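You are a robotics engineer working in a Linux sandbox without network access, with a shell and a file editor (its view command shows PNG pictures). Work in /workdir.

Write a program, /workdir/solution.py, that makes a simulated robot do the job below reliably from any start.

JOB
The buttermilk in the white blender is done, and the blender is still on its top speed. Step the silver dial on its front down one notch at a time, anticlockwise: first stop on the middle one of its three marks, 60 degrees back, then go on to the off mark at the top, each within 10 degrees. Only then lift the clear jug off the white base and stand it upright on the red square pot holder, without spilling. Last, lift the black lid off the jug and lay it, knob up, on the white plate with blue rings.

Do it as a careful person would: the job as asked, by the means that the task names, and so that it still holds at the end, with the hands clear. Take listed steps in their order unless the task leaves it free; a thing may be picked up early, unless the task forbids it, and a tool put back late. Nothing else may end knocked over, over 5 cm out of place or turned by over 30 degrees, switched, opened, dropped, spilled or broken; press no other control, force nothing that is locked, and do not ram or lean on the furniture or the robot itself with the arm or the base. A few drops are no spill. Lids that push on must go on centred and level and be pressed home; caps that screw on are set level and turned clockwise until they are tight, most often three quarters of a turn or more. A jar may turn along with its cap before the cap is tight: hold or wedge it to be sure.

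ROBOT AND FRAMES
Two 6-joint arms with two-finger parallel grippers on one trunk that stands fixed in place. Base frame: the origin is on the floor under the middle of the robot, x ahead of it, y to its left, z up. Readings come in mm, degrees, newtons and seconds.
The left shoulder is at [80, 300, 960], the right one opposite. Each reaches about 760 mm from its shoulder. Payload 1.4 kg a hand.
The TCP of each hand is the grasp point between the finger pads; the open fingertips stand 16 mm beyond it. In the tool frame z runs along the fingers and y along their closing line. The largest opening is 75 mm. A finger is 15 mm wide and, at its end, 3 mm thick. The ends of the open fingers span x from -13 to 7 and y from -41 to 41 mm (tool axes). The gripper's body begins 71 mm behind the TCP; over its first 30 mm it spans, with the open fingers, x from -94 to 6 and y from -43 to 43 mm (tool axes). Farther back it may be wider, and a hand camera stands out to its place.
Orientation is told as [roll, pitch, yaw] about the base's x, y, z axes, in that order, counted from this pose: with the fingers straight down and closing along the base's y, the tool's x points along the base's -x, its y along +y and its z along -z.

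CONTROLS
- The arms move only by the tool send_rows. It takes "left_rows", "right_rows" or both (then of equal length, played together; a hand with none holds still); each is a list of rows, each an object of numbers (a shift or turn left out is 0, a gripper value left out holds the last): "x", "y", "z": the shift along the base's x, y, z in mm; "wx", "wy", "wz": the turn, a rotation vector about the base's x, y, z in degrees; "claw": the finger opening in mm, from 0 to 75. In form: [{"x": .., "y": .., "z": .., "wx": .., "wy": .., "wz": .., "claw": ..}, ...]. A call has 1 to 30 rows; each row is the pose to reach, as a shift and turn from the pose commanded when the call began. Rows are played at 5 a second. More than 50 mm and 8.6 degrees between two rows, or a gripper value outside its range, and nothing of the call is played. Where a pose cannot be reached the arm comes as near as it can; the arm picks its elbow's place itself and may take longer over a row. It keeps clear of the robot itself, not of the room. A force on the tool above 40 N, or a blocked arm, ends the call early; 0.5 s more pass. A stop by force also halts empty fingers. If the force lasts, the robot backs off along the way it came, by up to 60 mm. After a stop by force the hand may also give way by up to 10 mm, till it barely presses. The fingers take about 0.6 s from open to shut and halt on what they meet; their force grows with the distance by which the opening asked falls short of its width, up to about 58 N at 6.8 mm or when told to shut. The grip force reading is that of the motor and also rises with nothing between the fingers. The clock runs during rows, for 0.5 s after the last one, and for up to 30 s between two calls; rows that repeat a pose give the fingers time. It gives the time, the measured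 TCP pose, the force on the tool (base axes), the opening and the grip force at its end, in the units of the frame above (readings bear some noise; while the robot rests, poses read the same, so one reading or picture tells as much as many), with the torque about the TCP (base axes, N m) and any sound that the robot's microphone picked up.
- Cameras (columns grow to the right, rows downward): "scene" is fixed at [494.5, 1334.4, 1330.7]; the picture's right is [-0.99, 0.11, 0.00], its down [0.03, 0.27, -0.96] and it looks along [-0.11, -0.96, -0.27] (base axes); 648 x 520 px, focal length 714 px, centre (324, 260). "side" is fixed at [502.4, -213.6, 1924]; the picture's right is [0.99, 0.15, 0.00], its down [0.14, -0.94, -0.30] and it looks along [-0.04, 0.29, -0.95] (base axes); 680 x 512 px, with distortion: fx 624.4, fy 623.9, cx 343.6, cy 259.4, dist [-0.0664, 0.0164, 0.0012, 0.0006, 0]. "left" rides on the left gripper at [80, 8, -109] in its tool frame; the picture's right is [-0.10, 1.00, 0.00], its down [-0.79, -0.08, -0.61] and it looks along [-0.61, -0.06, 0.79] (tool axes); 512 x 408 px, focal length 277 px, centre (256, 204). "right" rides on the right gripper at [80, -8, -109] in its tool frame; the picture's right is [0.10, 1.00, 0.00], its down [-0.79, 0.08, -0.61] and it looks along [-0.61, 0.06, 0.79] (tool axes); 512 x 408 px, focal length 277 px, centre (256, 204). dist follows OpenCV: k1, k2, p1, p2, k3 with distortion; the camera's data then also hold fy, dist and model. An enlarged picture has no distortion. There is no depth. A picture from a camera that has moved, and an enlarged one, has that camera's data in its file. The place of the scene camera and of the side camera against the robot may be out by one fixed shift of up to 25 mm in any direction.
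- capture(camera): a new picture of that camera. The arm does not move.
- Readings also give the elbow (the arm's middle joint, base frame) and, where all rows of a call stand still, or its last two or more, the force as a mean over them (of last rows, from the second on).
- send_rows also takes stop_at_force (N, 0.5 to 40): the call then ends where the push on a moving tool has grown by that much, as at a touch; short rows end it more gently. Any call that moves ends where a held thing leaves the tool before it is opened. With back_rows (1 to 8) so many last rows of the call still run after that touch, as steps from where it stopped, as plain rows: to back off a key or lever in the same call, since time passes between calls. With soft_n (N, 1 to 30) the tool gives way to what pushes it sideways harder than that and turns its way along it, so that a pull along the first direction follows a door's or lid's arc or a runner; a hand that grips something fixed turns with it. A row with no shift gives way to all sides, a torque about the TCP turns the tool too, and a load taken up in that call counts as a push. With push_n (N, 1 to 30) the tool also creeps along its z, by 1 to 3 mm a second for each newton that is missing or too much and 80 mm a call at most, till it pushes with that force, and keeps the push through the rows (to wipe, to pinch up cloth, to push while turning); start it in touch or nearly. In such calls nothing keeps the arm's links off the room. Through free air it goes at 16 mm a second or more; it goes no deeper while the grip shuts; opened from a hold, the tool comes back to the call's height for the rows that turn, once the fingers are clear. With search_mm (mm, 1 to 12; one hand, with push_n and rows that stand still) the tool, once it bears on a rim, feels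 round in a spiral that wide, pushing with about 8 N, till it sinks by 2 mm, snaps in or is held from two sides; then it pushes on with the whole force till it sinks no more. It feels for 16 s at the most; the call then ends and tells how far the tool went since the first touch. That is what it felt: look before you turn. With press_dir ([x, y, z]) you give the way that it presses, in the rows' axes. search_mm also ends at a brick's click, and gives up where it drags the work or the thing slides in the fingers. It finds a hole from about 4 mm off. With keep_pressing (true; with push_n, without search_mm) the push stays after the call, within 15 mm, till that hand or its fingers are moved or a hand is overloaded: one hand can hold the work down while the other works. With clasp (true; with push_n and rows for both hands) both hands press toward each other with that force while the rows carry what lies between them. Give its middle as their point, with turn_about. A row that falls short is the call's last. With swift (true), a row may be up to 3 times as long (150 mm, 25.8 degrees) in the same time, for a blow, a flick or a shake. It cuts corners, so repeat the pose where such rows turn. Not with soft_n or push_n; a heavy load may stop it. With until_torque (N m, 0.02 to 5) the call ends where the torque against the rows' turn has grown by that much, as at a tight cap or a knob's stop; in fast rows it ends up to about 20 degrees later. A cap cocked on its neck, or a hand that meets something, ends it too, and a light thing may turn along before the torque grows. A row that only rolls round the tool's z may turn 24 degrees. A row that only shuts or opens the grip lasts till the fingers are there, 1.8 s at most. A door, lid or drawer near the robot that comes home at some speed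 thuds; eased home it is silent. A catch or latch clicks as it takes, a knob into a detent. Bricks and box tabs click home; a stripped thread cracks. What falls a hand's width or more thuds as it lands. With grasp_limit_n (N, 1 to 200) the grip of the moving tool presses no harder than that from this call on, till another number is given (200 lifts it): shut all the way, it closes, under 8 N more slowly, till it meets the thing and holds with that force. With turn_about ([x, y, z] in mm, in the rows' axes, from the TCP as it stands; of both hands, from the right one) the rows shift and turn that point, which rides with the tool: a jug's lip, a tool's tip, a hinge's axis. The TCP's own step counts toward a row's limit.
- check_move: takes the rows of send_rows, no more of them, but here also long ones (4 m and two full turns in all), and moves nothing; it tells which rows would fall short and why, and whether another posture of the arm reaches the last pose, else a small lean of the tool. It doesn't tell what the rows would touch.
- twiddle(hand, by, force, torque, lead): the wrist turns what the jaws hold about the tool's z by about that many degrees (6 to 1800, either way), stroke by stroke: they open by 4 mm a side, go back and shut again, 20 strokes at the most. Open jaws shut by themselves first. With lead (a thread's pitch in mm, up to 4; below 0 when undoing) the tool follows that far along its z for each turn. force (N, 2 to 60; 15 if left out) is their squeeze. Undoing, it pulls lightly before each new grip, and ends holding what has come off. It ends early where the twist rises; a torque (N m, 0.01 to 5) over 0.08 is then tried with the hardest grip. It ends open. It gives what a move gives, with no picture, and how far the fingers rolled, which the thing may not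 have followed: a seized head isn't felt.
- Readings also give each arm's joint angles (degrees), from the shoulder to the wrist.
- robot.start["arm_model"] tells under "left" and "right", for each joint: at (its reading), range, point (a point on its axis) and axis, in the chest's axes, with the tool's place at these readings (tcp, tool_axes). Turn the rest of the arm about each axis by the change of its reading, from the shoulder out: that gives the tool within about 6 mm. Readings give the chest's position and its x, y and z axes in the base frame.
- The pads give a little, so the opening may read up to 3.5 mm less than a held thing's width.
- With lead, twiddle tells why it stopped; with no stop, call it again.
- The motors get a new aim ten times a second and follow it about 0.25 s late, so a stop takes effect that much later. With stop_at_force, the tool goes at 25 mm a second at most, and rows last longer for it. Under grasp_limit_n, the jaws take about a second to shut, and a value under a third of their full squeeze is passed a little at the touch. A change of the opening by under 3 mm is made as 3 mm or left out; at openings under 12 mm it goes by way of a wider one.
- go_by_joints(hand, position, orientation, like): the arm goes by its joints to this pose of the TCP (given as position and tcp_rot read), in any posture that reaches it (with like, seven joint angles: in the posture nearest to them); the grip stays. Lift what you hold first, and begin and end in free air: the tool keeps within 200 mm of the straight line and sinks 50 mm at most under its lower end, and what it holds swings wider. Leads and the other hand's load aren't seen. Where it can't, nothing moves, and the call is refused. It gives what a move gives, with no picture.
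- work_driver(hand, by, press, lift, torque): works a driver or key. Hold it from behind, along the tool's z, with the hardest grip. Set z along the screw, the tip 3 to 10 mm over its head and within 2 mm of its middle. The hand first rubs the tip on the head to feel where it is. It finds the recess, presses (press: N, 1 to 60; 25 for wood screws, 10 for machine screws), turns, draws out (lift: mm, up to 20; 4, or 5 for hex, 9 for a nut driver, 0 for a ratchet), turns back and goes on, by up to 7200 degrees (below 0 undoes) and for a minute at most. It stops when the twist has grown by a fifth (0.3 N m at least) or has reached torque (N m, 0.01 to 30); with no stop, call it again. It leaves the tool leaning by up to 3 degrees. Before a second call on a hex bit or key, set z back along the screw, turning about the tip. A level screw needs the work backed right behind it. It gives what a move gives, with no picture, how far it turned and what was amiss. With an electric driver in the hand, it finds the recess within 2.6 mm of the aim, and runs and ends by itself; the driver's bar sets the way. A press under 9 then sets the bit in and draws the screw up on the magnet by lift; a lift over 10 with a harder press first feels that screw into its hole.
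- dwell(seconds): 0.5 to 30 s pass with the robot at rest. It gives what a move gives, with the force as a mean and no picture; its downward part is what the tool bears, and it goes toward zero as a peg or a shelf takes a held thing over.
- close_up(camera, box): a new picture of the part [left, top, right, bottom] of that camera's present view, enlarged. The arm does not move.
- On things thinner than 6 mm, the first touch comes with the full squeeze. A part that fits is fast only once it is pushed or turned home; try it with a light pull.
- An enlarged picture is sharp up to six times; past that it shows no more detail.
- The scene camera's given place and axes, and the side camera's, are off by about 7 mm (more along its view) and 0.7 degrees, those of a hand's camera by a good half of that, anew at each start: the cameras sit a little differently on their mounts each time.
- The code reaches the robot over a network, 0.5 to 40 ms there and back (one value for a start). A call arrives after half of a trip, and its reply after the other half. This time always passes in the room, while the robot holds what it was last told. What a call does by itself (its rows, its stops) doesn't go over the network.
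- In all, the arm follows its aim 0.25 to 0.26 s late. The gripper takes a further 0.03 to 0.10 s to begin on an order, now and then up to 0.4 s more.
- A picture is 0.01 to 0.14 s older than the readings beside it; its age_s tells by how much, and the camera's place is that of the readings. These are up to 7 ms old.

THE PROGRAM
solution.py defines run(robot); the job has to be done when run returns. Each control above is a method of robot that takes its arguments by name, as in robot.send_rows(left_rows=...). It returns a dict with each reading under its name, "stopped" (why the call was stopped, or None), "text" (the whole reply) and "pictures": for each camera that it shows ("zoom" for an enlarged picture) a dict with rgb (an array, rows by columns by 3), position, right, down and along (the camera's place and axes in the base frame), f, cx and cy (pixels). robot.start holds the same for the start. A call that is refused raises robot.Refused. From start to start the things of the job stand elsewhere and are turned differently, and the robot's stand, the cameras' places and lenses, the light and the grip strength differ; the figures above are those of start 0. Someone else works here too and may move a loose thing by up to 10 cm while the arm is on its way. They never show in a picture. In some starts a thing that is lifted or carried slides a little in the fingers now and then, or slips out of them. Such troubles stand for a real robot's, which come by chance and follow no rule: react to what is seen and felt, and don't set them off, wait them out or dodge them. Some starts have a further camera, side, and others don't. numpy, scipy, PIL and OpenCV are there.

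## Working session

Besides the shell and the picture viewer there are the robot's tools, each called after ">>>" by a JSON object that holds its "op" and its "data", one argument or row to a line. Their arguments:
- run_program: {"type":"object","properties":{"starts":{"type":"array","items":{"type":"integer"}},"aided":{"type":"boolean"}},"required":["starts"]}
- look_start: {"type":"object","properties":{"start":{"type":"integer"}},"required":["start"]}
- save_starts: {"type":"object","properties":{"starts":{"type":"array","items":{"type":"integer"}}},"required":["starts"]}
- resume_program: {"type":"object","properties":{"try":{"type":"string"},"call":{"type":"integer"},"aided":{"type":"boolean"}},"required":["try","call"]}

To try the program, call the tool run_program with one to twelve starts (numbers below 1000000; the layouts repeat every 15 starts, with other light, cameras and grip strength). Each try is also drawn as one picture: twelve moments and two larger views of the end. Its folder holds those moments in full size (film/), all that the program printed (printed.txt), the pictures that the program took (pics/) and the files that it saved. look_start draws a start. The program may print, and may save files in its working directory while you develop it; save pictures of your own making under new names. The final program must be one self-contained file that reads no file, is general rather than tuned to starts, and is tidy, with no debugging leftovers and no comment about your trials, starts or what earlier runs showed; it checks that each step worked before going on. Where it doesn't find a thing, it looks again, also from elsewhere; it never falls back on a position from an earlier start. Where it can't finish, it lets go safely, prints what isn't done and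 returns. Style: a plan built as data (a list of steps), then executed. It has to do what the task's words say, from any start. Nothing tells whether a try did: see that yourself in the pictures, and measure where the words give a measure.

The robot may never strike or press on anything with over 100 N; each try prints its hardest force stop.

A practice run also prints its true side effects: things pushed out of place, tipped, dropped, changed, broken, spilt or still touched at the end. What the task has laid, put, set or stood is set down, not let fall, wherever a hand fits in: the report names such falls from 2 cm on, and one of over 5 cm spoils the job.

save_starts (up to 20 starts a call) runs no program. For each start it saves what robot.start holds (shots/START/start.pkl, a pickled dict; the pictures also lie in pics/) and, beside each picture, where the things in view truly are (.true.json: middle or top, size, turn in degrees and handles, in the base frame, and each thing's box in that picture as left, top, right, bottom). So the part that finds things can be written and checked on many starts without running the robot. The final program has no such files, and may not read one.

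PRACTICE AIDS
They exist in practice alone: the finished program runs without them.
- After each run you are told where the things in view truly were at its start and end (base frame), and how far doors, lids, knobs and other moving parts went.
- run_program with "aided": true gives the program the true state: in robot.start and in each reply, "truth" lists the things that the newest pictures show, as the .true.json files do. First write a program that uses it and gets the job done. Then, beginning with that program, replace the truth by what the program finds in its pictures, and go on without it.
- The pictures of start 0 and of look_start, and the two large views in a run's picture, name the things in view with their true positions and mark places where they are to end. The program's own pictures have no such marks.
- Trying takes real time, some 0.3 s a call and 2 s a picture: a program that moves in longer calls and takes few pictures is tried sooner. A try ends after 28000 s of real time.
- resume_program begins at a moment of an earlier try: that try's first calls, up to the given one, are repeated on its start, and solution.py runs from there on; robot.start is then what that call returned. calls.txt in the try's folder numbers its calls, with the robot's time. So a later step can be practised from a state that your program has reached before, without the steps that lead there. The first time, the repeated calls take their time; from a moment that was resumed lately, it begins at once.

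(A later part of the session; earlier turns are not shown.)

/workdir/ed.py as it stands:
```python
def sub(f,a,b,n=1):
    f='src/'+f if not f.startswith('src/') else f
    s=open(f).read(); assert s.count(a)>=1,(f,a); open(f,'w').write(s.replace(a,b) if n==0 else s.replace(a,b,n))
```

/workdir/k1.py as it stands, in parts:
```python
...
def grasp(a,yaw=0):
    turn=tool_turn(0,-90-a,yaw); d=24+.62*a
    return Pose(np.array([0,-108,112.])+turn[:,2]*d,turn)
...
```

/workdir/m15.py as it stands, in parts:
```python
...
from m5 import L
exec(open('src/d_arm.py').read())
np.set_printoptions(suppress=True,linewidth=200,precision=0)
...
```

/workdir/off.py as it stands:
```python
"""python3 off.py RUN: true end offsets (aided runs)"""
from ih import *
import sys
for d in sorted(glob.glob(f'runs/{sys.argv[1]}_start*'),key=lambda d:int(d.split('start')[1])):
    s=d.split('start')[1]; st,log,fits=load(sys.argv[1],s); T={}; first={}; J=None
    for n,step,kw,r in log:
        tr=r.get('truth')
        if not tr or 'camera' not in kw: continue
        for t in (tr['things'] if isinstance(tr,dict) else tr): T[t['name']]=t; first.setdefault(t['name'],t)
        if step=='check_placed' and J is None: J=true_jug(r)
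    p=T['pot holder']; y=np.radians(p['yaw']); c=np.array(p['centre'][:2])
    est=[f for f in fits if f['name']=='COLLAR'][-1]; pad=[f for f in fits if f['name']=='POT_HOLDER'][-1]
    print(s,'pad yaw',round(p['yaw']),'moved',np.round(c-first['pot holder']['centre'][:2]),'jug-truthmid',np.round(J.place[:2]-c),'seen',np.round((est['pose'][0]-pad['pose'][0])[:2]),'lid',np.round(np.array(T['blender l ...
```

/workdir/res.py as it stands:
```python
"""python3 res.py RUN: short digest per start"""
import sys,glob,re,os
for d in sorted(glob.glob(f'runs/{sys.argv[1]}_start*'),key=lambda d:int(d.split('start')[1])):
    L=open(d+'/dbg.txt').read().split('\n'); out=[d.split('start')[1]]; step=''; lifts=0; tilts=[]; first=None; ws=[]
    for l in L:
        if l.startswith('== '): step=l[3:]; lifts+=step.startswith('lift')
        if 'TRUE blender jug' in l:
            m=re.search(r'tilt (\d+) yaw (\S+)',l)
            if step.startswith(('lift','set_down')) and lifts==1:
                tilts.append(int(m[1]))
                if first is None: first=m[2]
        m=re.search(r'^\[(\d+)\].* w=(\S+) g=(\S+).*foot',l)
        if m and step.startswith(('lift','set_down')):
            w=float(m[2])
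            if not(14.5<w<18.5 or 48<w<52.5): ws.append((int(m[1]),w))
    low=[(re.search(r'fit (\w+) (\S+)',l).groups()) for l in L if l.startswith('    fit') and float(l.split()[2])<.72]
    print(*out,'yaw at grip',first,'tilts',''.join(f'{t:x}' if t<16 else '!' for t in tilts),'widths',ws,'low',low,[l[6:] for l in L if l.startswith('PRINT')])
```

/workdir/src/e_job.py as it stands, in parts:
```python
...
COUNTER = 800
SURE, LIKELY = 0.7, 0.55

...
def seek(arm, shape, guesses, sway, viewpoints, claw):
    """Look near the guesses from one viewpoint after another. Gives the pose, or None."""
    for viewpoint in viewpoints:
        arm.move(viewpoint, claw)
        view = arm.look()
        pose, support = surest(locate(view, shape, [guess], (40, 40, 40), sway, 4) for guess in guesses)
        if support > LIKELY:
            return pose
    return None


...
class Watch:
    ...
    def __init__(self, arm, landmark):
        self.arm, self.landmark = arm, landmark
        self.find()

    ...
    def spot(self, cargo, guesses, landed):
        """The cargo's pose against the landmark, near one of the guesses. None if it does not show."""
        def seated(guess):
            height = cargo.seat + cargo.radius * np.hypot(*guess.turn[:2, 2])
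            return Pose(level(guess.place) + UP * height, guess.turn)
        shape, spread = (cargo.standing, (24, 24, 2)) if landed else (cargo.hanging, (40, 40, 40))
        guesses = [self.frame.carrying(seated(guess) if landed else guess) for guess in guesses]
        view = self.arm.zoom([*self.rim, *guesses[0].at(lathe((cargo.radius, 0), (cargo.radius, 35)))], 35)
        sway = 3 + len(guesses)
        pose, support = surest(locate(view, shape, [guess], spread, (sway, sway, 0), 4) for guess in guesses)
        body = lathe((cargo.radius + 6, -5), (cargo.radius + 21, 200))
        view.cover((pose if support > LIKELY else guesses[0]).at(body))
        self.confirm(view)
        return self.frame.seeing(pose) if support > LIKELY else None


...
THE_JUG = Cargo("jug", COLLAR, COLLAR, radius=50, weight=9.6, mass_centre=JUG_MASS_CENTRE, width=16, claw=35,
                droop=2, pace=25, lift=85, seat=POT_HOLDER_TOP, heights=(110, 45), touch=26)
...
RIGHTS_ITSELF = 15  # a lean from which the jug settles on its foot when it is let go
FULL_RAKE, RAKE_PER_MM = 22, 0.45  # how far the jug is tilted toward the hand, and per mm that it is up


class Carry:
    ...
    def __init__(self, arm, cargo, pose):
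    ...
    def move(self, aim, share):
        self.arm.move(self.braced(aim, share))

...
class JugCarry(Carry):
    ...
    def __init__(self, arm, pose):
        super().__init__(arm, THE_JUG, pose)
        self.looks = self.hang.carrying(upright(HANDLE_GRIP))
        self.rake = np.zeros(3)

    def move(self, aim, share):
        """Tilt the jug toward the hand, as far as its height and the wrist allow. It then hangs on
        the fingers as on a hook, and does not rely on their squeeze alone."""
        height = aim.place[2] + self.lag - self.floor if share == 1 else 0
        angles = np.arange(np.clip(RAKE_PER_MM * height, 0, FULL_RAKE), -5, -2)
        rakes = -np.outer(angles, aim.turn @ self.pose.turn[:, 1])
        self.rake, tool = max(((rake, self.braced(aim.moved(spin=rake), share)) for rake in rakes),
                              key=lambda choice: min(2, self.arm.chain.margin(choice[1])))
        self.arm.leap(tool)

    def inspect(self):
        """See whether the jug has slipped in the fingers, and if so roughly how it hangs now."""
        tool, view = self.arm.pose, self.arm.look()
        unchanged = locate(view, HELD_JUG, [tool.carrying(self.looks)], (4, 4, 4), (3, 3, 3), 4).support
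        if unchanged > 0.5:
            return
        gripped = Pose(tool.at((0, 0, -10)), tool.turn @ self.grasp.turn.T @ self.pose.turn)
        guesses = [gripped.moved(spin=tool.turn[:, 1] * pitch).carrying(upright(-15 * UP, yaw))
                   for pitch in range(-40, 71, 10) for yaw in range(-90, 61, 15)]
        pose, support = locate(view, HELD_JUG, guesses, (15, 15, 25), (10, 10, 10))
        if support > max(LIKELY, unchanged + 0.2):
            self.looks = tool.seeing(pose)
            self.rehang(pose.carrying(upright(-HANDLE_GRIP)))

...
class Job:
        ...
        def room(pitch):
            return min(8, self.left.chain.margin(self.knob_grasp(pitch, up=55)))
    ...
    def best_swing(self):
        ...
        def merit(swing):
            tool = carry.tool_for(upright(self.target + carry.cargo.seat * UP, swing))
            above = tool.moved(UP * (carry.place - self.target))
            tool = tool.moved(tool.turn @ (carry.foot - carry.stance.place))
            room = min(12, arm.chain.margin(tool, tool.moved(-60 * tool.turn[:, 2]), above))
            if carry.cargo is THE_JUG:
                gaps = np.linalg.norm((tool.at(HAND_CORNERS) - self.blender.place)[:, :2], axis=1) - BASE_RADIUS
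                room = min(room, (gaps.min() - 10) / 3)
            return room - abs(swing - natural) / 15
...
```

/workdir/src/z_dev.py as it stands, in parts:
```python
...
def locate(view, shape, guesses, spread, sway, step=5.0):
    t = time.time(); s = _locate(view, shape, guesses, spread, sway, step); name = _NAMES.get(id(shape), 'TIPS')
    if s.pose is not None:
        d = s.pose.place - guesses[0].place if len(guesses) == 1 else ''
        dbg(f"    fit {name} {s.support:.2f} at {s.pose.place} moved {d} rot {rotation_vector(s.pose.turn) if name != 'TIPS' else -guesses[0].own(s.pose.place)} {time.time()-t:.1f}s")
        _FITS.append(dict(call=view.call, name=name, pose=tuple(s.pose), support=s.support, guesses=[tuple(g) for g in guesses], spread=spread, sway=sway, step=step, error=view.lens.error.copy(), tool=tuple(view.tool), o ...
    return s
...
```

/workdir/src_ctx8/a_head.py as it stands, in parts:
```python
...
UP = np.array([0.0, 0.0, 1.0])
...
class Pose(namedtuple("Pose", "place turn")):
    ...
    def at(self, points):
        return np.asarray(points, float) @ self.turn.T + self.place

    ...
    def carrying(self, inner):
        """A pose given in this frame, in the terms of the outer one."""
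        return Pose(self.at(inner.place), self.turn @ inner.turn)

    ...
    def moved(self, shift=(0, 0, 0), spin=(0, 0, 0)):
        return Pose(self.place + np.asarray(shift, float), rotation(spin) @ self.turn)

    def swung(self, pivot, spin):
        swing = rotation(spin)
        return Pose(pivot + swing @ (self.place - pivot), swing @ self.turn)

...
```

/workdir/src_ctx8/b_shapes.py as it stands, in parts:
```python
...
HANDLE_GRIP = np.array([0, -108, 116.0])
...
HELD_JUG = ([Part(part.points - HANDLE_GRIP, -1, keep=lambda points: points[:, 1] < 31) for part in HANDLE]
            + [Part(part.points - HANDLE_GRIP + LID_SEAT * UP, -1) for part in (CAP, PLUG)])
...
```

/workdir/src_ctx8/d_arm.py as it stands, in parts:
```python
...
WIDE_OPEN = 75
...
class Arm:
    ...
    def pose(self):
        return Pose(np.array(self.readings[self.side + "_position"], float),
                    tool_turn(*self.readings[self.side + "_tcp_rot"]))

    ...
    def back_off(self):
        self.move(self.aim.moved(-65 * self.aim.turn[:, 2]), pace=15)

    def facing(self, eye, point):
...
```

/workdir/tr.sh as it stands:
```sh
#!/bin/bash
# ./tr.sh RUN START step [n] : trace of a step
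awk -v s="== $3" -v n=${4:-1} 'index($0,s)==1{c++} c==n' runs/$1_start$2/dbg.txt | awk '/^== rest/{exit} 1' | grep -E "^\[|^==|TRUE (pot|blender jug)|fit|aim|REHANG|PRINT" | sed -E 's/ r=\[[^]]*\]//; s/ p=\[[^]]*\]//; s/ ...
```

```bash
cd /workdir && grep -B2 -m1 REHANG runs/03[157]_*/dbg.txt runs/043*/dbg.txt | grep "fit HELD" | cut -c1-70; python3 - <<'P'
from ed import sub
f='e_job.py'
sub(f,'''        super().__init__(arm, THE_JUG, pose)
''','''        super().__init__(arm, THE_JUG, pose.swung(pose.at(HANDLE_GRIP), SETTLING * UP))
''')
sub(f,'aim.turn @ self.pose.turn[:, 1])','aim.turn @ self.grasp.turn[:, 1])')
sub(f,'''and per mm that it is up
''','''and per mm that it is up
SETTLING = 10  # how far the tilted jug swings round its handle, till it rests against the hand
''')
sub(f,'(cargo.hanging, (40, 40, 40))','(cargo.hanging, (48, 48, 40))')
sub(f,'tool.moved(-60 * tool.turn[:, 2])','tool.moved(-70 * tool.turn[:, 2])')
sub('d_arm.py','''        self.move(self.aim.moved(-65 * self.aim.turn[:, 2]), pace=15)
''','''        """Draw back along the fingers, and open them wider once they have the room."""
        for distance, claw in ((30, None), (70, min(WIDE_OPEN, self.opening + 20))):
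            self.move(self.aim.moved(-distance * self.aim.turn[:, 2]), claw, pace=15)
''')
P
sed -i 's/14.5<w<18.5/13.8<w<18.5/' res.py
```

```text
runs/031_start23/dbg.txt-    fit HELD_JUG 0.22 at [ 687.2 -120.9 1105.
runs/031_start23/dbg.txt-    fit HELD_JUG 0.86 at [ 674.6 -136.9 1111.
runs/035_start41/dbg.txt-    fit HELD_JUG 0.19 at [ 670.  -175.8 1126.
runs/035_start41/dbg.txt-    fit HELD_JUG 0.92 at [ 672.4 -175.8 1125.
runs/037_start65/dbg.txt-    fit HELD_JUG 0.20 at [ 546.2    6.8 1025.
runs/037_start65/dbg.txt-    fit HELD_JUG 0.79 at [ 557.5    8.5 1013.
runs/037_start73/dbg.txt-    fit HELD_JUG 0.17 at [ 492.7   11.6 1059.
runs/037_start73/dbg.txt-    fit HELD_JUG 0.66 at [ 484.5    8.7 1024.
runs/043_start58/dbg.txt-    fit HELD_JUG 0.20 at [ 474.6    2.7 1058.
runs/043_start58/dbg.txt-    fit HELD_JUG 0.80 at [ 460.7   13.8 1043.
```

```bash
cd /workdir && python3 - <<'P'
from ed import sub
f='e_job.py'
sub(f,'''        unchanged = locate(view, HELD_JUG, [tool.carrying(self.looks)], (4, 4, 4), (3, 3, 3), 4).support
        if unchanged > 0.5:
            return
''','''        if locate(view, HELD_JUG, [tool.carrying(self.looks)], (4, 4, 4), (3, 3, 3), 4).support > UNCHANGED:
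            return
''')
sub(f,'if support > max(LIKELY, unchanged + 0.2):','if support > LIKELY:')
sub(f,'SURE, LIKELY = 0.7, 0.55','SURE, LIKELY, UNCHANGED = 0.7, 0.55, 0.38  # shares of an outline that lie on edges')
P
./build.sh dev
```

```text
1236 solution.py
```

>>> {"op": "run_program", "data": {
  "starts": [23,41,65,73,47,52],
  "aided": true
}}

```text
start 23: the program ran to its end; ended at 281 s after 272 calls; force stops 0; side effects: none; picture: runs/045_start23/film.png
truly, at the start (base frame, mm): mixer grinder speed dial middle [577.0, -10.0, 885.0], turned to 120.0 degrees (shut 0.0, open 120.0); blender jug middle [670.0, -35.0, 1053.0], turned -90.0 degrees; pot holder middle [480.0, 150.0, 806.0], turned -90.0 degrees; blender lid middle [670.0, -10.0, 1162.0], turned -90.0 degrees; dinner plate middle [300.0, 396.0, 812.0], turned 1.0 degrees; tongs middle [515.0, 475.0, 815.0], turned -87.0 degrees; chilli middle [450.0, -50.0, 810.0], turned -80.0 degrees; chilli middle [485.0, -50.0, 810.0], turned -88.0 degrees; dish cloth middle [303.0, 47.0, 801.0], its own corners [[224.0, 132.0, 801.0], [219.0, -27.0, 801.0], [378.0, -34.0, 801.0], [383.0, 125.0, 801.0]], 100% lying open; top right drawers drawer middle [441.0, 100.0, 688.0], slid to 0.0 (shut 0.0, open 475.0); chilli middle [520.0, -50.0, 810.0], turned -96.0 degrees; cinnamon jar middle [685.0, 355.0, 923.0], turned 180.0 degrees; lid middle [685.0, 355.0, 957.0], turned 180.0 degrees; oil spoon middle [565.0, 550.0, 807.0], turned 82.0 degrees; paprika jar middle [690.0, 355.0, 1045.0], turned 180.0 degrees; kitchen scale tare button middle [694.0, 140.0, 819.0], slid to -0.0 (shut 0.0, open 2.0)
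truly, at the end (base frame, mm): mixer grinder speed dial middle [577.0, -10.0, 885.0], turned to 0.4 degrees (shut 0.0, open 120.0); blender jug middle [482.0, 138.0, 914.0], turned -56.0 degrees; pot holder middle [480.0, 166.0, 806.0], turned -94.0 degrees; blender lid middle [301.0, 398.0, 822.0], turned 18.0 degrees; dinner plate middle [300.0, 396.0, 812.0], turned 0.0 degrees; lid middle [690.0, 355.0, 1079.0], turned 180.0 degrees; paprika jar middle [690.0, 355.0, 1045.0], turned 180.0 degrees; lid middle [685.0, 355.0, 957.0], turned 180.0 degrees; tongs middle [515.0, 475.0, 815.0], turned -87.0 degrees; cinnamon jar middle [685.0, 355.0, 923.0], turned 180.0 degrees; dish cloth middle [303.0, 47.0, 801.0], its own corners [[224.0, 132.0, 801.0], [219.0, -27.0, 801.0], [378.0, -34.0, 801.0], [383.0, 125.0, 801.0]], 100% lying open; chilli middle [450.0, -50.0, 810.0], turned -80.0 degrees; chilli middle [485.0, -50.0, 810.0], turned -88.0 degrees; chilli middle [520.0, -50.0, 810.0], turned -96.0 degrees; lid middle [780.0, 355.0, 1079.0], turned -180.0 degrees; lid middle [722.0, 487.0, 940.0], turned -72.0 degrees
truly, parts that move: mixer grinder speed dial turns from 0 (shut) to 120 (open) degrees: 120 at the start, 0.4 to 120 on the way, 0.4 at the end; top right drawers drawer slides from 0 (shut) to 475 (open) mm: 0 at the start, 0 to 0 on the way, 0 at the end; kitchen scale tare button slides from 0 (shut) to 2 (open) mm: -0 at the start, -0 to -0 on the way, -0 at the end; second right drawers drawer slides from 0 (shut) to 475 (open) mm: 0 at the start, 0 to 0 on the way, 0 at the end; mixer grinder drive turns from 0 (shut) to 180 (open) degrees: 127311 at the start, 127311 to 127311 on the way, 127311 at the end
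Looking again: the jug has come down beside its place.
Done.

start 41: the program ran to its end; ended at 208 s after 194 calls; force stops 0; side effects: none; picture: runs/045_start41/film.png
truly, at the start (base frame, mm): mixer grinder speed dial middle [577.0, -60.0, 885.0], turned to 120.0 degrees (shut 0.0, open 120.0); blender jug middle [670.0, -85.0, 1053.0], turned -90.0 degrees; pot holder middle [480.0, 100.0, 806.0], turned -90.0 degrees; blender lid middle [670.0, -60.0, 1162.0], turned -90.0 degrees; dinner plate middle [334.0, 324.0, 812.0], turned 87.0 degrees; tongs middle [515.0, 425.0, 815.0], turned -87.0 degrees; chilli middle [450.0, -100.0, 810.0], turned -80.0 degrees; chilli middle [485.0, -100.0, 810.0], turned -88.0 degrees; chilli middle [520.0, -100.0, 810.0], turned -96.0 degrees; cinnamon jar middle [685.0, 305.0, 923.0], turned 180.0 degrees; oil spoon middle [565.0, 500.0, 807.0], turned 82.0 degrees; top right drawers drawer middle [441.0, 50.0, 688.0], slid to 0.0 (shut 0.0, open 475.0); dish cloth middle [303.0, -3.0, 801.0], its own corners [[224.0, 82.0, 801.0], [219.0, -77.0, 801.0], [378.0, -84.0, 801.0], [383.0, 75.0, 801.0]], 100% lying open; paprika jar middle [690.0, 305.0, 1045.0], turned 180.0 degrees; oil jar middle [722.0, 437.0, 874.0], turned -72.0 degrees; lid middle [722.0, 437.0, 940.0], turned -72.0 degrees
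truly, at the end (base frame, mm): mixer grinder speed dial middle [577.0, -60.0, 885.0], turned to 0.4 degrees (shut 0.0, open 120.0); blender jug middle [460.0, 90.0, 913.0], turned -81.0 degrees; pot holder middle [485.0, 108.0, 806.0], turned -91.0 degrees; blender lid middle [344.0, 327.0, 822.0], turned -54.0 degrees; dinner plate middle [334.0, 324.0, 812.0], turned 87.0 degrees; paprika jar middle [690.0, 305.0, 1045.0], turned 180.0 degrees; tongs middle [515.0, 425.0, 815.0], turned -87.0 degrees; chilli middle [450.0, -100.0, 810.0], turned -80.0 degrees; chilli middle [485.0, -100.0, 810.0], turned -88.0 degrees; cinnamon jar middle [685.0, 305.0, 923.0], turned 180.0 degrees; chilli middle [520.0, -100.0, 810.0], turned -96.0 degrees; oil spoon middle [565.0, 500.0, 807.0], turned 82.0 degrees; lid middle [722.0, 437.0, 940.0], turned -72.0 degrees; dish cloth middle [303.0, -3.0, 801.0], its own corners [[224.0, 82.0, 801.0], [219.0, -77.0, 801.0], [378.0, -84.0, 801.0], [383.0, 75.0, 801.0]], 100% lying open; lid middle [780.0, 305.0, 1079.0], turned -180.0 degrees; mixer grinder drive middle [670.0, -60.0, 946.0], turned to 123240.7 degrees (shut 0.0, open 180.0)
truly, parts that move: mixer grinder speed dial turns from 0 (shut) to 120 (open) degrees: 120 at the start, 0.4 to 120 on the way, 0.4 at the end; top right drawers drawer slides from 0 (shut) to 475 (open) mm: 0 at the start, 0 to 0 on the way, 0 at the end; kitchen scale tare button slides from 0 (shut) to 2 (open) mm: -0 at the start, -0 to -0 on the way, -0 at the end; second right drawers drawer slides from 0 (shut) to 475 (open) mm: 0 at the start, 0 to 0 on the way, 0 at the end; mixer grinder drive turns from 0 (shut) to 180 (open) degrees: 123241 at the start, 123241 to 123241 on the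 way, 123241 at the end
Done.

start 65: the program ran to its end; ended at 206 s after 195 calls; force stops 0; side effects: none; picture: runs/045_start65/film.png
truly, at the start (base frame, mm): mixer grinder speed dial middle [627.0, -60.0, 885.0], turned to 120.0 degrees (shut 0.0, open 120.0); blender jug middle [720.0, -85.0, 1053.0], turned -90.0 degrees; pot holder middle [530.0, 100.0, 806.0], turned -90.0 degrees; blender lid middle [720.0, -60.0, 1162.0], turned -90.0 degrees; dinner plate middle [370.0, 422.0, 812.0], turned 5.0 degrees; tongs middle [565.0, 425.0, 815.0], turned -87.0 degrees; chilli middle [500.0, -100.0, 810.0], turned -80.0 degrees; chilli middle [535.0, -100.0, 810.0], turned -88.0 degrees; chilli middle [570.0, -100.0, 810.0], turned -96.0 degrees; dish cloth middle [353.0, -3.0, 801.0], its own corners [[274.0, 82.0, 801.0], [269.0, -77.0, 801.0], [428.0, -84.0, 801.0], [433.0, 75.0, 801.0]], 100% lying open; oil spoon middle [615.0, 500.0, 807.0], turned 82.0 degrees; top right drawers drawer middle [491.0, 50.0, 688.0], slid to 0.0 (shut 0.0, open 475.0); cinnamon jar middle [735.0, 305.0, 923.0], turned 180.0 degrees; lid middle [735.0, 305.0, 957.0], turned 180.0 degrees; paprika jar middle [740.0, 305.0, 1045.0], turned 180.0 degrees; lid middle [740.0, 305.0, 1079.0], turned 180.0 degrees
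truly, at the end (base frame, mm): mixer grinder speed dial middle [627.0, -60.0, 885.0], turned to 0.4 degrees (shut 0.0, open 120.0); blender jug middle [544.0, 90.0, 913.0], turned -67.0 degrees; pot holder middle [538.0, 106.0, 806.0], turned -89.0 degrees; blender lid middle [371.0, 425.0, 822.0], turned -27.0 degrees; dinner plate middle [370.0, 422.0, 812.0], turned 5.0 degrees; tongs middle [565.0, 425.0, 815.0], turned -87.0 degrees; lid middle [740.0, 305.0, 1079.0], turned 180.0 degrees; chilli middle [500.0, -100.0, 810.0], turned -80.0 degrees; paprika jar middle [740.0, 305.0, 1045.0], turned 180.0 degrees; chilli middle [535.0, -100.0, 810.0], turned -88.0 degrees; lid middle [735.0, 305.0, 957.0], turned 180.0 degrees; chilli middle [570.0, -100.0, 810.0], turned -96.0 degrees; cinnamon jar middle [735.0, 305.0, 923.0], turned 180.0 degrees; dish cloth middle [353.0, -3.0, 801.0], its own corners [[274.0, 82.0, 801.0], [269.0, -77.0, 801.0], [428.0, -84.0, 801.0], [433.0, 75.0, 801.0]], 100% lying open
truly, parts that move: mixer grinder speed dial turns from 0 (shut) to 120 (open) degrees: 120 at the start, 0.4 to 120 on the way, 0.4 at the end; top right drawers drawer slides from 0 (shut) to 475 (open) mm: 0 at the start, 0 to 0 on the way, 0 at the end; kitchen scale tare button slides from 0 (shut) to 2 (open) mm: -0 at the start, -0 to -0 on the way, -0 at the end; mixer grinder drive turns from 0 (shut) to 180 (open) degrees: 126238 at the start, 126238 to 126238 on the way, 126238 at the end
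Done.

start 73: the program ran to its end; ended at 199 s after 188 calls; force stops 0; side effects: none; picture: runs/045_start73/film.png
truly, at the start (base frame, mm): mixer grinder speed dial middle [577.0, -60.0, 885.0], turned to 120.0 degrees (shut 0.0, open 120.0); blender jug middle [670.0, -85.0, 1053.0], turned -90.0 degrees; pot holder middle [480.0, 100.0, 806.0], turned -90.0 degrees; blender lid middle [670.0, -60.0, 1162.0], turned -90.0 degrees; dinner plate middle [318.0, 343.0, 812.0], turned 96.0 degrees; tongs middle [515.0, 425.0, 815.0], turned -87.0 degrees; chilli middle [450.0, -100.0, 810.0], turned -80.0 degrees; chilli middle [485.0, -100.0, 810.0], turned -88.0 degrees; chilli middle [520.0, -100.0, 810.0], turned -96.0 degrees; cinnamon jar middle [685.0, 305.0, 923.0], turned 180.0 degrees; oil spoon middle [565.0, 500.0, 807.0], turned 82.0 degrees; dish cloth middle [303.0, -3.0, 801.0], its own corners [[224.0, 82.0, 801.0], [219.0, -77.0, 801.0], [378.0, -84.0, 801.0], [383.0, 75.0, 801.0]], 100% lying open; paprika jar middle [690.0, 305.0, 1045.0], turned 180.0 degrees; oil jar middle [722.0, 437.0, 874.0], turned -72.0 degrees; wooden spatula middle [687.0, 506.0, 869.0], turned -178.0 degrees; lid middle [722.0, 437.0, 940.0], turned -72.0 degrees
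truly, at the end (base frame, mm): mixer grinder speed dial middle [577.0, -60.0, 885.0], turned to 0.5 degrees (shut 0.0, open 120.0); blender jug middle [478.0, 94.0, 913.0], turned -70.0 degrees; pot holder middle [478.0, 111.0, 806.0], turned -96.0 degrees; blender lid middle [325.0, 347.0, 822.0], turned -34.0 degrees; dinner plate middle [318.0, 343.0, 812.0], turned 96.0 degrees; paprika jar middle [690.0, 305.0, 1045.0], turned 180.0 degrees; tongs middle [515.0, 425.0, 815.0], turned -87.0 degrees; chilli middle [450.0, -100.0, 810.0], turned -80.0 degrees; chilli middle [485.0, -100.0, 810.0], turned -88.0 degrees; cinnamon jar middle [685.0, 305.0, 923.0], turned 180.0 degrees; chilli middle [520.0, -100.0, 810.0], turned -96.0 degrees; oil spoon middle [565.0, 500.0, 807.0], turned 82.0 degrees; lid middle [722.0, 437.0, 940.0], turned -72.0 degrees; dish cloth middle [303.0, -3.0, 801.0], its own corners [[224.0, 82.0, 801.0], [219.0, -77.0, 801.0], [378.0, -84.0, 801.0], [383.0, 75.0, 801.0]], 100% lying open; black pepper jar middle [780.0, 305.0, 1045.0], turned 180.0 degrees; mixer grinder drive middle [670.0, -60.0, 946.0], turned to 125722.3 degrees (shut 0.0, open 180.0)
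truly, parts that move: mixer grinder speed dial turns from 0 (shut) to 120 (open) degrees: 120 at the start, 0.5 to 120 on the way, 0.5 at the end; kitchen scale tare button slides from 0 (shut) to 2 (open) mm: -0 at the start, -0 to -0 on the way, -0 at the end; second right drawers drawer slides from 0 (shut) to 475 (open) mm: 0 at the start, 0 to 0 on the way, 0 at the end; mixer grinder drive turns from 0 (shut) to 180 (open) degrees: 125722 at the start, 125722 to 125722 on the way, 125722 at the end; right pot cupboard door turns from 0 (shut) to 108 (open) degrees: 0 at the start, 0 to 0 on the way, 0 at the end
Done.

start 47: the program ran to its end; ended at 200 s after 182 calls; force stops 0; side effects: none; picture: runs/045_start47/film.png
truly, at the start (base frame, mm): mixer grinder speed dial middle [627.0, -60.0, 885.0], turned to 120.0 degrees (shut 0.0, open 120.0); blender jug middle [720.0, -85.0, 1053.0], turned -90.0 degrees; pot holder middle [620.0, 142.0, 806.0], turned 92.0 degrees; blender lid middle [720.0, -60.0, 1162.0], turned -90.0 degrees; dinner plate middle [384.0, 348.0, 812.0], turned 89.0 degrees; tongs middle [565.0, 425.0, 815.0], turned -87.0 degrees; chilli middle [500.0, -100.0, 810.0], turned -80.0 degrees; chilli middle [535.0, -100.0, 810.0], turned -88.0 degrees; chilli middle [570.0, -100.0, 810.0], turned -96.0 degrees; dish cloth middle [353.0, -3.0, 801.0], its own corners [[274.0, 82.0, 801.0], [269.0, -77.0, 801.0], [428.0, -84.0, 801.0], [433.0, 75.0, 801.0]], 100% lying open; oil spoon middle [615.0, 500.0, 807.0], turned 82.0 degrees; top right drawers drawer middle [491.0, 50.0, 688.0], slid to 0.0 (shut 0.0, open 475.0); cinnamon jar middle [735.0, 305.0, 923.0], turned 180.0 degrees; lid middle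 [735.0, 305.0, 957.0], turned 180.0 degrees; paprika jar middle [740.0, 305.0, 1045.0], turned 180.0 degrees; lid middle [740.0, 305.0, 1079.0], turned 180.0 degrees
truly, at the end (base frame, mm): mixer grinder speed dial middle [627.0, -61.0, 885.0], turned to 0.0 degrees (shut 0.0, open 120.0); blender jug middle [654.0, 121.0, 912.0], turned -66.0 degrees; pot holder middle [623.0, 143.0, 806.0], turned 93.0 degrees; blender lid middle [386.0, 347.0, 822.0], turned -77.0 degrees; dinner plate middle [384.0, 348.0, 812.0], turned 89.0 degrees; tongs middle [565.0, 425.0, 815.0], turned -87.0 degrees; chilli middle [500.0, -100.0, 810.0], turned -80.0 degrees; lid middle [740.0, 305.0, 1079.0], turned 180.0 degrees; paprika jar middle [740.0, 305.0, 1045.0], turned 180.0 degrees; chilli middle [535.0, -100.0, 810.0], turned -88.0 degrees; lid middle [735.0, 305.0, 957.0], turned 180.0 degrees; chilli middle [570.0, -100.0, 810.0], turned -96.0 degrees; dish cloth middle [353.0, -3.0, 801.0], its own corners [[274.0, 82.0, 801.0], [269.0, -77.0, 801.0], [428.0, -84.0, 801.0], [433.0, 75.0, 801.0]], 100% lying open; cinnamon jar middle [735.0, 305.0, 923.0], turned 180.0 degrees
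truly, parts that move: mixer grinder speed dial turns from 0 (shut) to 120 (open) degrees: 120 at the start, 0 to 120 on the way, 0 at the end; top right drawers drawer slides from 0 (shut) to 475 (open) mm: 0 at the start, 0 to 0 on the way, 0 at the end; kitchen scale tare button slides from 0 (shut) to 2 (open) mm: -0 at the start, -0 to -0 on the way, -0 at the end; second right drawers drawer slides from 0 (shut) to 475 (open) mm: 0 at the start, 0 to 0 on the way, 0 at the end; mixer grinder drive turns from 0 (shut) to 180 (open) degrees: 126486 at the start, 126486 to 126486 on the way, 126486 at the end
Done.

start 52: the program ran to its end; ended at 214 s after 197 calls; force stops 0; side effects: none; picture: runs/045_start52/film.png
truly, at the start (base frame, mm): mixer grinder speed dial middle [577.0, -60.0, 885.0], turned to 120.0 degrees (shut 0.0, open 120.0); blender jug middle [670.0, -85.0, 1053.0], turned -90.0 degrees; pot holder middle [547.0, 127.0, 806.0], turned 177.0 degrees; blender lid middle [670.0, -60.0, 1162.0], turned -90.0 degrees; dinner plate middle [310.0, 386.0, 812.0], turned 102.0 degrees; tongs middle [515.0, 425.0, 815.0], turned -87.0 degrees; chilli middle [450.0, -100.0, 810.0], turned -80.0 degrees; chilli middle [485.0, -100.0, 810.0], turned -88.0 degrees; chilli middle [520.0, -100.0, 810.0], turned -96.0 degrees; cinnamon jar middle [685.0, 305.0, 923.0], turned 180.0 degrees; oil spoon middle [565.0, 500.0, 807.0], turned 82.0 degrees; lid middle [685.0, 305.0, 957.0], turned 180.0 degrees; top right drawers drawer middle [441.0, 50.0, 688.0], slid to 0.0 (shut 0.0, open 475.0); dish cloth middle [303.0, -3.0, 801.0], its own corners [[224.0, 82.0, 801.0], [219.0, -77.0, 801.0], [378.0, -84.0, 801.0],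 [383.0, 75.0, 801.0]], 100% lying open; paprika jar middle [690.0, 305.0, 1045.0], turned 180.0 degrees; lid middle [690.0, 305.0, 1079.0], turned 180.0 degrees
truly, at the end (base frame, mm): mixer grinder speed dial middle [577.0, -60.0, 885.0], turned to 0.0 degrees (shut 0.0, open 120.0); blender jug middle [553.0, 124.0, 913.0], turned -101.0 degrees; pot holder middle [555.0, 143.0, 806.0], turned 174.0 degrees; blender lid middle [320.0, 388.0, 822.0], turned -32.0 degrees; dinner plate middle [310.0, 386.0, 812.0], turned 102.0 degrees; lid middle [690.0, 305.0, 1079.0], turned 180.0 degrees; paprika jar middle [690.0, 305.0, 1045.0], turned 180.0 degrees; tongs middle [515.0, 425.0, 815.0], turned -87.0 degrees; lid middle [685.0, 305.0, 957.0], turned 180.0 degrees; chilli middle [450.0, -100.0, 810.0], turned -80.0 degrees; chilli middle [485.0, -100.0, 810.0], turned -88.0 degrees; cinnamon jar middle [685.0, 305.0, 923.0], turned 180.0 degrees; chilli middle [520.0, -100.0, 810.0], turned -96.0 degrees; oil spoon middle [565.0, 500.0, 807.0], turned 82.0 degrees; lid middle [722.0, 437.0, 940.0], turned -72.0 degrees; dish cloth middle [303.0, -3.0, 801.0], its own corners [[224.0, 82.0, 801.0], [219.0, -77.0, 801.0], [378.0, -84.0, 801.0], [383.0, 75.0, 801.0]], 100% lying open
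truly, parts that move: mixer grinder speed dial turns from 0 (shut) to 120 (open) degrees: 120 at the start, 0 to 120 on the way, 0 at the end; top right drawers drawer slides from 0 (shut) to 475 (open) mm: 0 at the start, 0 to 0 on the way, 0 at the end; kitchen scale tare button slides from 0 (shut) to 2 (open) mm: -0 at the start, -0 to -0 on the way, -0 at the end; second right drawers drawer slides from 0 (shut) to 475 (open) mm: 0 at the start, 0 to 0 on the way, 0 at the end; mixer grinder drive turns from 0 (shut) to 180 (open) degrees: 135776 at the start, 135776 to 135776 on the way, 135776 at the end; right pot cupboard door turns from 0 (shut) to 108 (open) degrees: 0 at the start, 0 to 0 on the way, 0 at the end
Done.
```

```bash
cd /workdir && python3 res.py 045 | sed 's/ low .*\] \[/ [/'; python3 off.py 045; for s in 41 73 52; do ./tr.sh 045 $s set_down | tail -19 | grep -vE "HELD|capture|POT_HOLDER" | cut -c1-170; done; grep -A6 "== release" runs/045_start41/dbg.txt | head -8 | sed -E 's/ q=.*//' | cut -c1-150
```

```text
23 yaw at grip -84.0 tilts 789966667766dd666668855667777cc widths [] ['Looking again: the jug has come down beside its place.', 'Done.']
41 yaw at grip -78.0 tilts 8932222211aa widths [(76, 27.5)] ['Done.']
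47 yaw at grip -81.0 tilts f!!!!!33 widths [] ['Done.']
52 yaw at grip -82.0 tilts f!996644 widths [] ['Done.']
65 yaw at grip -83.0 tilts !!!!bb22 widths [] ['Done.']
73 yaw at grip -76.0 tilts df773355 widths [] ['Done.']
23 pad yaw -94 moved [ 0. 16.] jug-truthmid [ -8. -11.] seen [  1. -11.] lid [ 1.  2. 10.]
41 pad yaw -91 moved [5. 8.] jug-truthmid [-24.   3.] seen [-16.   7.] lid [10.  3. 10.]
47 pad yaw 93 moved [3. 1.] jug-truthmid [19.  0.] seen [6. 2.] lid [ 2. -1. 10.]
52 pad yaw 174 moved [ 8. 16.] jug-truthmid [1. 2.] seen [-2. -6.] lid [10.  2. 10.]
65 pad yaw -89 moved [8. 6.] jug-truthmid [-2.  2.] seen [9. 5.] lid [ 1.  3. 10.]
73 pad yaw -96 moved [-2. 11.] jug-truthmid [-7.  2.] seen [5. 3.] lid [ 7.  4. 10.]
      TRUE pot holder [485.0, 105.0, 806.0] tilt 0 yaw -90.0
[127] t=137.3 close_up left
      TRUE blender jug [498.0, 88.0, 918.0] tilt 10 yaw -68.0
      TRUE pot holder [485.0, 105.0, 806.0] tilt 0 yaw -90.0
    fit COLLAR 0.88 at [469.  104.4 816.1] moved [-5.1  1.5  2.9] rot [ 0.5 12.9 -0.2] 0.3s
== release
[128] t=139.7 J w=14.4 g=56.2 q=[ 40.5  39.2 107.6 -55.5 117.6   1.2] foot=[500.3 124.8 829.4] aim [500.  122.1 831. ] lag [ 0.4  2.7 -1.6] rake [ 0. -0.  0.]
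[129] t=140.4 J w=14.4 g=56.5 q=[ 41.   39.3 107.5 -55.3 118.    0.3] foot=[498.1 124.3 825.8] aim [500.3 124.8 829.4] lag [-2.3 -0.5 -3.6] rake [ 0. -0.  0.]
[130] t=142.2 send_rows right w=35.2 g=0.1 q=[ 40.9  39.3 107.6 -55.1 118.2   0.2] foot=[499.1 122.5 824.6]
[131] t=143.3 send_rows right w=35.2 g=0.1 q=[ 42.2  35.6 114.  -56.5 121.1   0.2]
[132] t=144.8 send_rows right w=55.2 g=0.1 q=[ 48.4  26.1 129.8 -63.3 125.6   0.4]
== check_placed jug
[133] t=144.8 close_up left
      TRUE blender jug [461.0, 90.0, 913.0] tilt 1 yaw -81.0
      TRUE pot holder [485.0, 108.0, 806.0] tilt 0 yaw -91.0
    fit COLLAR 0.92 at [455.5 110.2 814.3] moved [-15.8   9.9   1. ] rot [-1.6 -0.9  0. ] 0.3s
      TRUE pot holder [482.0, 102.0, 806.0] tilt 0 yaw -90.0
[118] t=127.5 close_up left
      TRUE blender jug [495.0, 82.0, 916.0] tilt 5 yaw -65.0
      TRUE pot holder [482.0, 102.0, 806.0] tilt 0 yaw -90.0
    fit COLLAR 0.95 at [471.7 115.5 809.6] moved [-0.2 -1.7  1.7] rot [4.1 6.4 0. ] 0.3s
== release
[119] t=129.7 J w=14.9 g=50.1 q=[ 41.8  37.9 109.5 -57.3 121.7   0.5] foot=[496.8 123.9 835.1] aim [496.6 121.5 836.1] lag [ 0.3  2.4 -1. ] rake [ 0. -0.  0.]
[120] t=130.5 J w=14.9 g=50.0 q=[ 42.5  38.1 108.7 -56.1 122.1  -1.1] foot=[494.8 123.9 831. ] aim [496.8 123.9 835.1] lag [-2.1 -0.1 -4.1] rake [ 0. -0.  0.]
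[121] t=131.8 send_rows right w=34.9 g=0.0 q=[ 42.4  38.1 108.7 -55.7 122.5  -0.9] foot=[495.3 122.3 829.9]
[122] t=132.7 send_rows right w=34.6 g=0.0 q=[ 43.9  34.7 115.2 -57.6 125.2  -0.8]
[123] t=134.2 send_rows right w=54.6 g=0.0 q=[ 50.8  26.  130.1 -64.4 130.7  -0.5]
== check_placed jug
[124] t=134.2 close_up left
      TRUE blender jug [478.0, 94.0, 913.0] tilt 1 yaw -70.0
      TRUE pot holder [478.0, 112.0, 806.0] tilt 0 yaw -96.0
    fit COLLAR 0.92 at [468.1 125.5 809.1] moved [ 0.2 13.3  1.2] rot [ 0.1 -1.6 -0. ] 0.3s
      TRUE pot holder [556.0, 136.0, 806.0] tilt 0 yaw 178.0
[120] t=132.6 close_up left
      TRUE blender jug [554.0, 110.0, 914.0] tilt 4 yaw -100.0
      TRUE pot holder [556.0, 136.0, 806.0] tilt 0 yaw 178.0
    fit COLLAR 0.94 at [564.6 147.2 837.6] moved [-1.6 -3.   1.4] rot [ 6.1 -1.4  0.3] 0.2s
== release
[121] t=134.5 J w=14.3 g=54.2 q=[ 47.1  50.6  84.5 -39.5 155.5   8. ] foot=[564.3 145.2 829.2] aim [565.9 146.6 832.4] lag [-1.6 -1.4 -3.1] rake [-0. -0. -0.]
[122] t=135.3 J w=14.3 g=54.4 q=[ 47.3  50.8  84.5 -39.5 155.3   7.3] foot=[561.2 145.5 825.3] aim [564.3 145.2 829.2] lag [-3.1  0.3 -4. ] rake [-0. -0. -0.]
[123] t=136.7 send_rows right w=35.3 g=0.0 q=[ 47.1  50.8  84.5 -39.8 155.9   7. ] foot=[563.3 142.8 826.5]
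[124] t=137.6 send_rows right w=35.3 g=0.1 q=[ 49.6  49.3  88.3 -41.1 159.4   7.5]
[125] t=139.2 send_rows right w=55.2 g=0.1 q=[ 58.   44.9  94.7 -40.3 166.1   9.8]
== check_placed jug
[126] t=139.2 close_up left
      TRUE blender jug [553.0, 124.0, 913.0] tilt 1 yaw -101.0
      TRUE pot holder [555.0, 143.0, 806.0] tilt 0 yaw 174.0
    fit COLLAR 0.94 at [565.7 154.1 836. ] moved [-1.   1.9 -0.4] rot [ 1.4 -2.7  0. ] 0.3s
== release
[128] t=139.7 go_by_joints right p=[559.3, 27.0, 943.5] r=[29.0, -88.7, -16.0] F=[-3.9, -4.5, -5.6] w=14.4 g=56.2
      aim [500.  122.1 831. ] lag [ 0.4  2.7 -1.6] rake [ 0. -0.  0.]
[129] t=140.4 go_by_joints right p=[557.1, 28.8, 941.8] r=[-19.0, -88.5, 32.0] F=[-2.9, -2.5, -1.6] w=14.4 g=56.5
      aim [500.3 124.8 829.4] lag [-2.3 -0.5 -3.6] rake [ 0. -0.  0.]
[130] t=142.2 send_rows right p=[557.7, 27.0, 940.8] r=[-22.8, -88.3, 35.4] F=[-0.5, -0.4, 0.0] w=35.2 g=0.1
[131] t=143.3 send_rows right p=[534.4, 14.8, 937.4] r=[-27.6, -86.9, 38.8] F=[1.6, -0.5, -1.6] w=35.2 g=0.1
--
```

```bash
cd /workdir && ./tr.sh 045 23 lift | grep -E "TRUE blender|COLLAR|==|REHANG|PRINT|w=[23]" | cut -c1-150 | uniq | head -40
```

```text
== lift
      TRUE blender jug [615.0, -44.0, 1107.0] tilt 7 yaw -84.0
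== set_down
      TRUE blender jug [448.0, 110.0, 1130.0] tilt 8 yaw -44.0
      TRUE blender jug [447.0, 110.0, 1039.0] tilt 9 yaw -44.0
    fit COLLAR 0.86 at [440.1 137.1 941. ] moved [-26.9 -15.4  -6.6] rot [ 6.3 -9.5  0.1] 0.8s
      TRUE blender jug [463.0, 120.0, 969.0] tilt 6 yaw -39.0
    fit COLLAR 0.74 at [470.2 130.9 851.8] moved [  7.9 -21.3 -19.8] rot [10.9 -6.3  1.2] 0.5s
      TRUE blender jug [458.0, 139.0, 980.0] tilt 6 yaw -39.0
    fit COLLAR 0.67 at [477.9 144.3 854.9] moved [13.8 -8.6 -8.7] rot [ 12.1 -10.1   0.9] 0.6s
      TRUE blender jug [446.0, 150.0, 991.0] tilt 7 yaw -38.0
    fit COLLAR 0.70 at [437.8 178.3 895.1] moved [-29.2  22.5  27.9] rot [ 8.1 -8.8  0.5] 0.6s
      TRUE blender jug [473.0, 126.0, 971.0] tilt 6 yaw -39.0
    fit COLLAR 0.69 at [485.2 133.7 853. ] moved [ 20.2 -18.3 -20.9] rot [ 9.5 -8.3  0.7] 0.6s
      TRUE blender jug [490.0, 176.0, 918.0] tilt 13 yaw -39.0
    fit COLLAR 0.93 at [456.4 176.  823.1] moved [-16.1  15.7   2.2] rot [-6.5  9.7 -0. ] 0.2s
PRINT Looking again: the jug has come down beside its place.
      TRUE blender jug [458.0, 151.0, 1114.0] tilt 6 yaw -39.0
      TRUE blender jug [458.0, 151.0, 1116.0] tilt 6 yaw -39.0
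      TRUE blender jug [469.0, 137.0, 1123.0] tilt 6 yaw -49.0
      TRUE blender jug [465.0, 134.0, 1037.0] tilt 8 yaw -49.0
    fit COLLAR 0.66 at [454.5 166.  947.9] moved [-14.8   9.7  -1.4] rot [  3.3 -12.9  -0.4] 0.9s
      TRUE blender jug [478.0, 126.0, 966.0] tilt 5 yaw -49.0
    fit COLLAR 0.80 at [473.7 146.8 864. ] moved [  6.9  -8.4 -10.4] rot [ 5.1 -5.3  0.6] 0.6s
      TRUE blender jug [475.0, 131.0, 969.0] tilt 6 yaw -49.0
    fit COLLAR 0.58 at [504.5 137.  843. ] moved [ 35.7 -17.5 -25.4] rot [ 12.5 -12.3   1.2] 1.1s
      TRUE blender jug [439.0, 152.0, 994.0] tilt 7 yaw -48.0
    fit COLLAR 0.86 at [440.9 173.7 887.1] moved [-28.7  14.9  18.2] rot [ 9.1 -6.2  1.3] 0.7s
      TRUE blender jug [463.0, 135.0, 984.0] tilt 7 yaw -49.0
    fit COLLAR 0.70 at [455.4 165.5 891.5] moved [-11.5  10.5  15.5] rot [ 6.1 -9.8  0.4] 0.9s
      TRUE blender jug [516.0, 152.0, 919.0] tilt 12 yaw -49.0
    fit COLLAR 0.86 at [482.9 158.  822.8] moved [ 6.3 -6.1  1.7] rot [-3.9 10.8 -0. ] 0.3s
== release
[203] t=209.5 send_rows right w=35.0 g=0.0 q=[ 37.9  55.4  77.4 -35.9  95.4   0.5] foot=[516.2 173.9 800.5]
[204] t=210.4 send_rows right w=35.0 g=0.2 q=[ 38.   50.   88.2 -40.   97.3   0.4]
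== check_placed jug
      TRUE blender jug [482.0, 137.0, 914.0] tilt 1 yaw -56.0
    fit COLLAR 0.92 at [470.3 157.5 821.2] moved [-5.  -2.8  0.1] rot [-1.3 -4.  -0. ] 0.2s
```

```bash
cd /workdir && python3 fv.py 045 23 COLLAR:0,COLLAR:1,COLLAR:2,COLLAR:3,COLLAR:4,COLLAR:8 3 0.9
```

```text
(no output)
```

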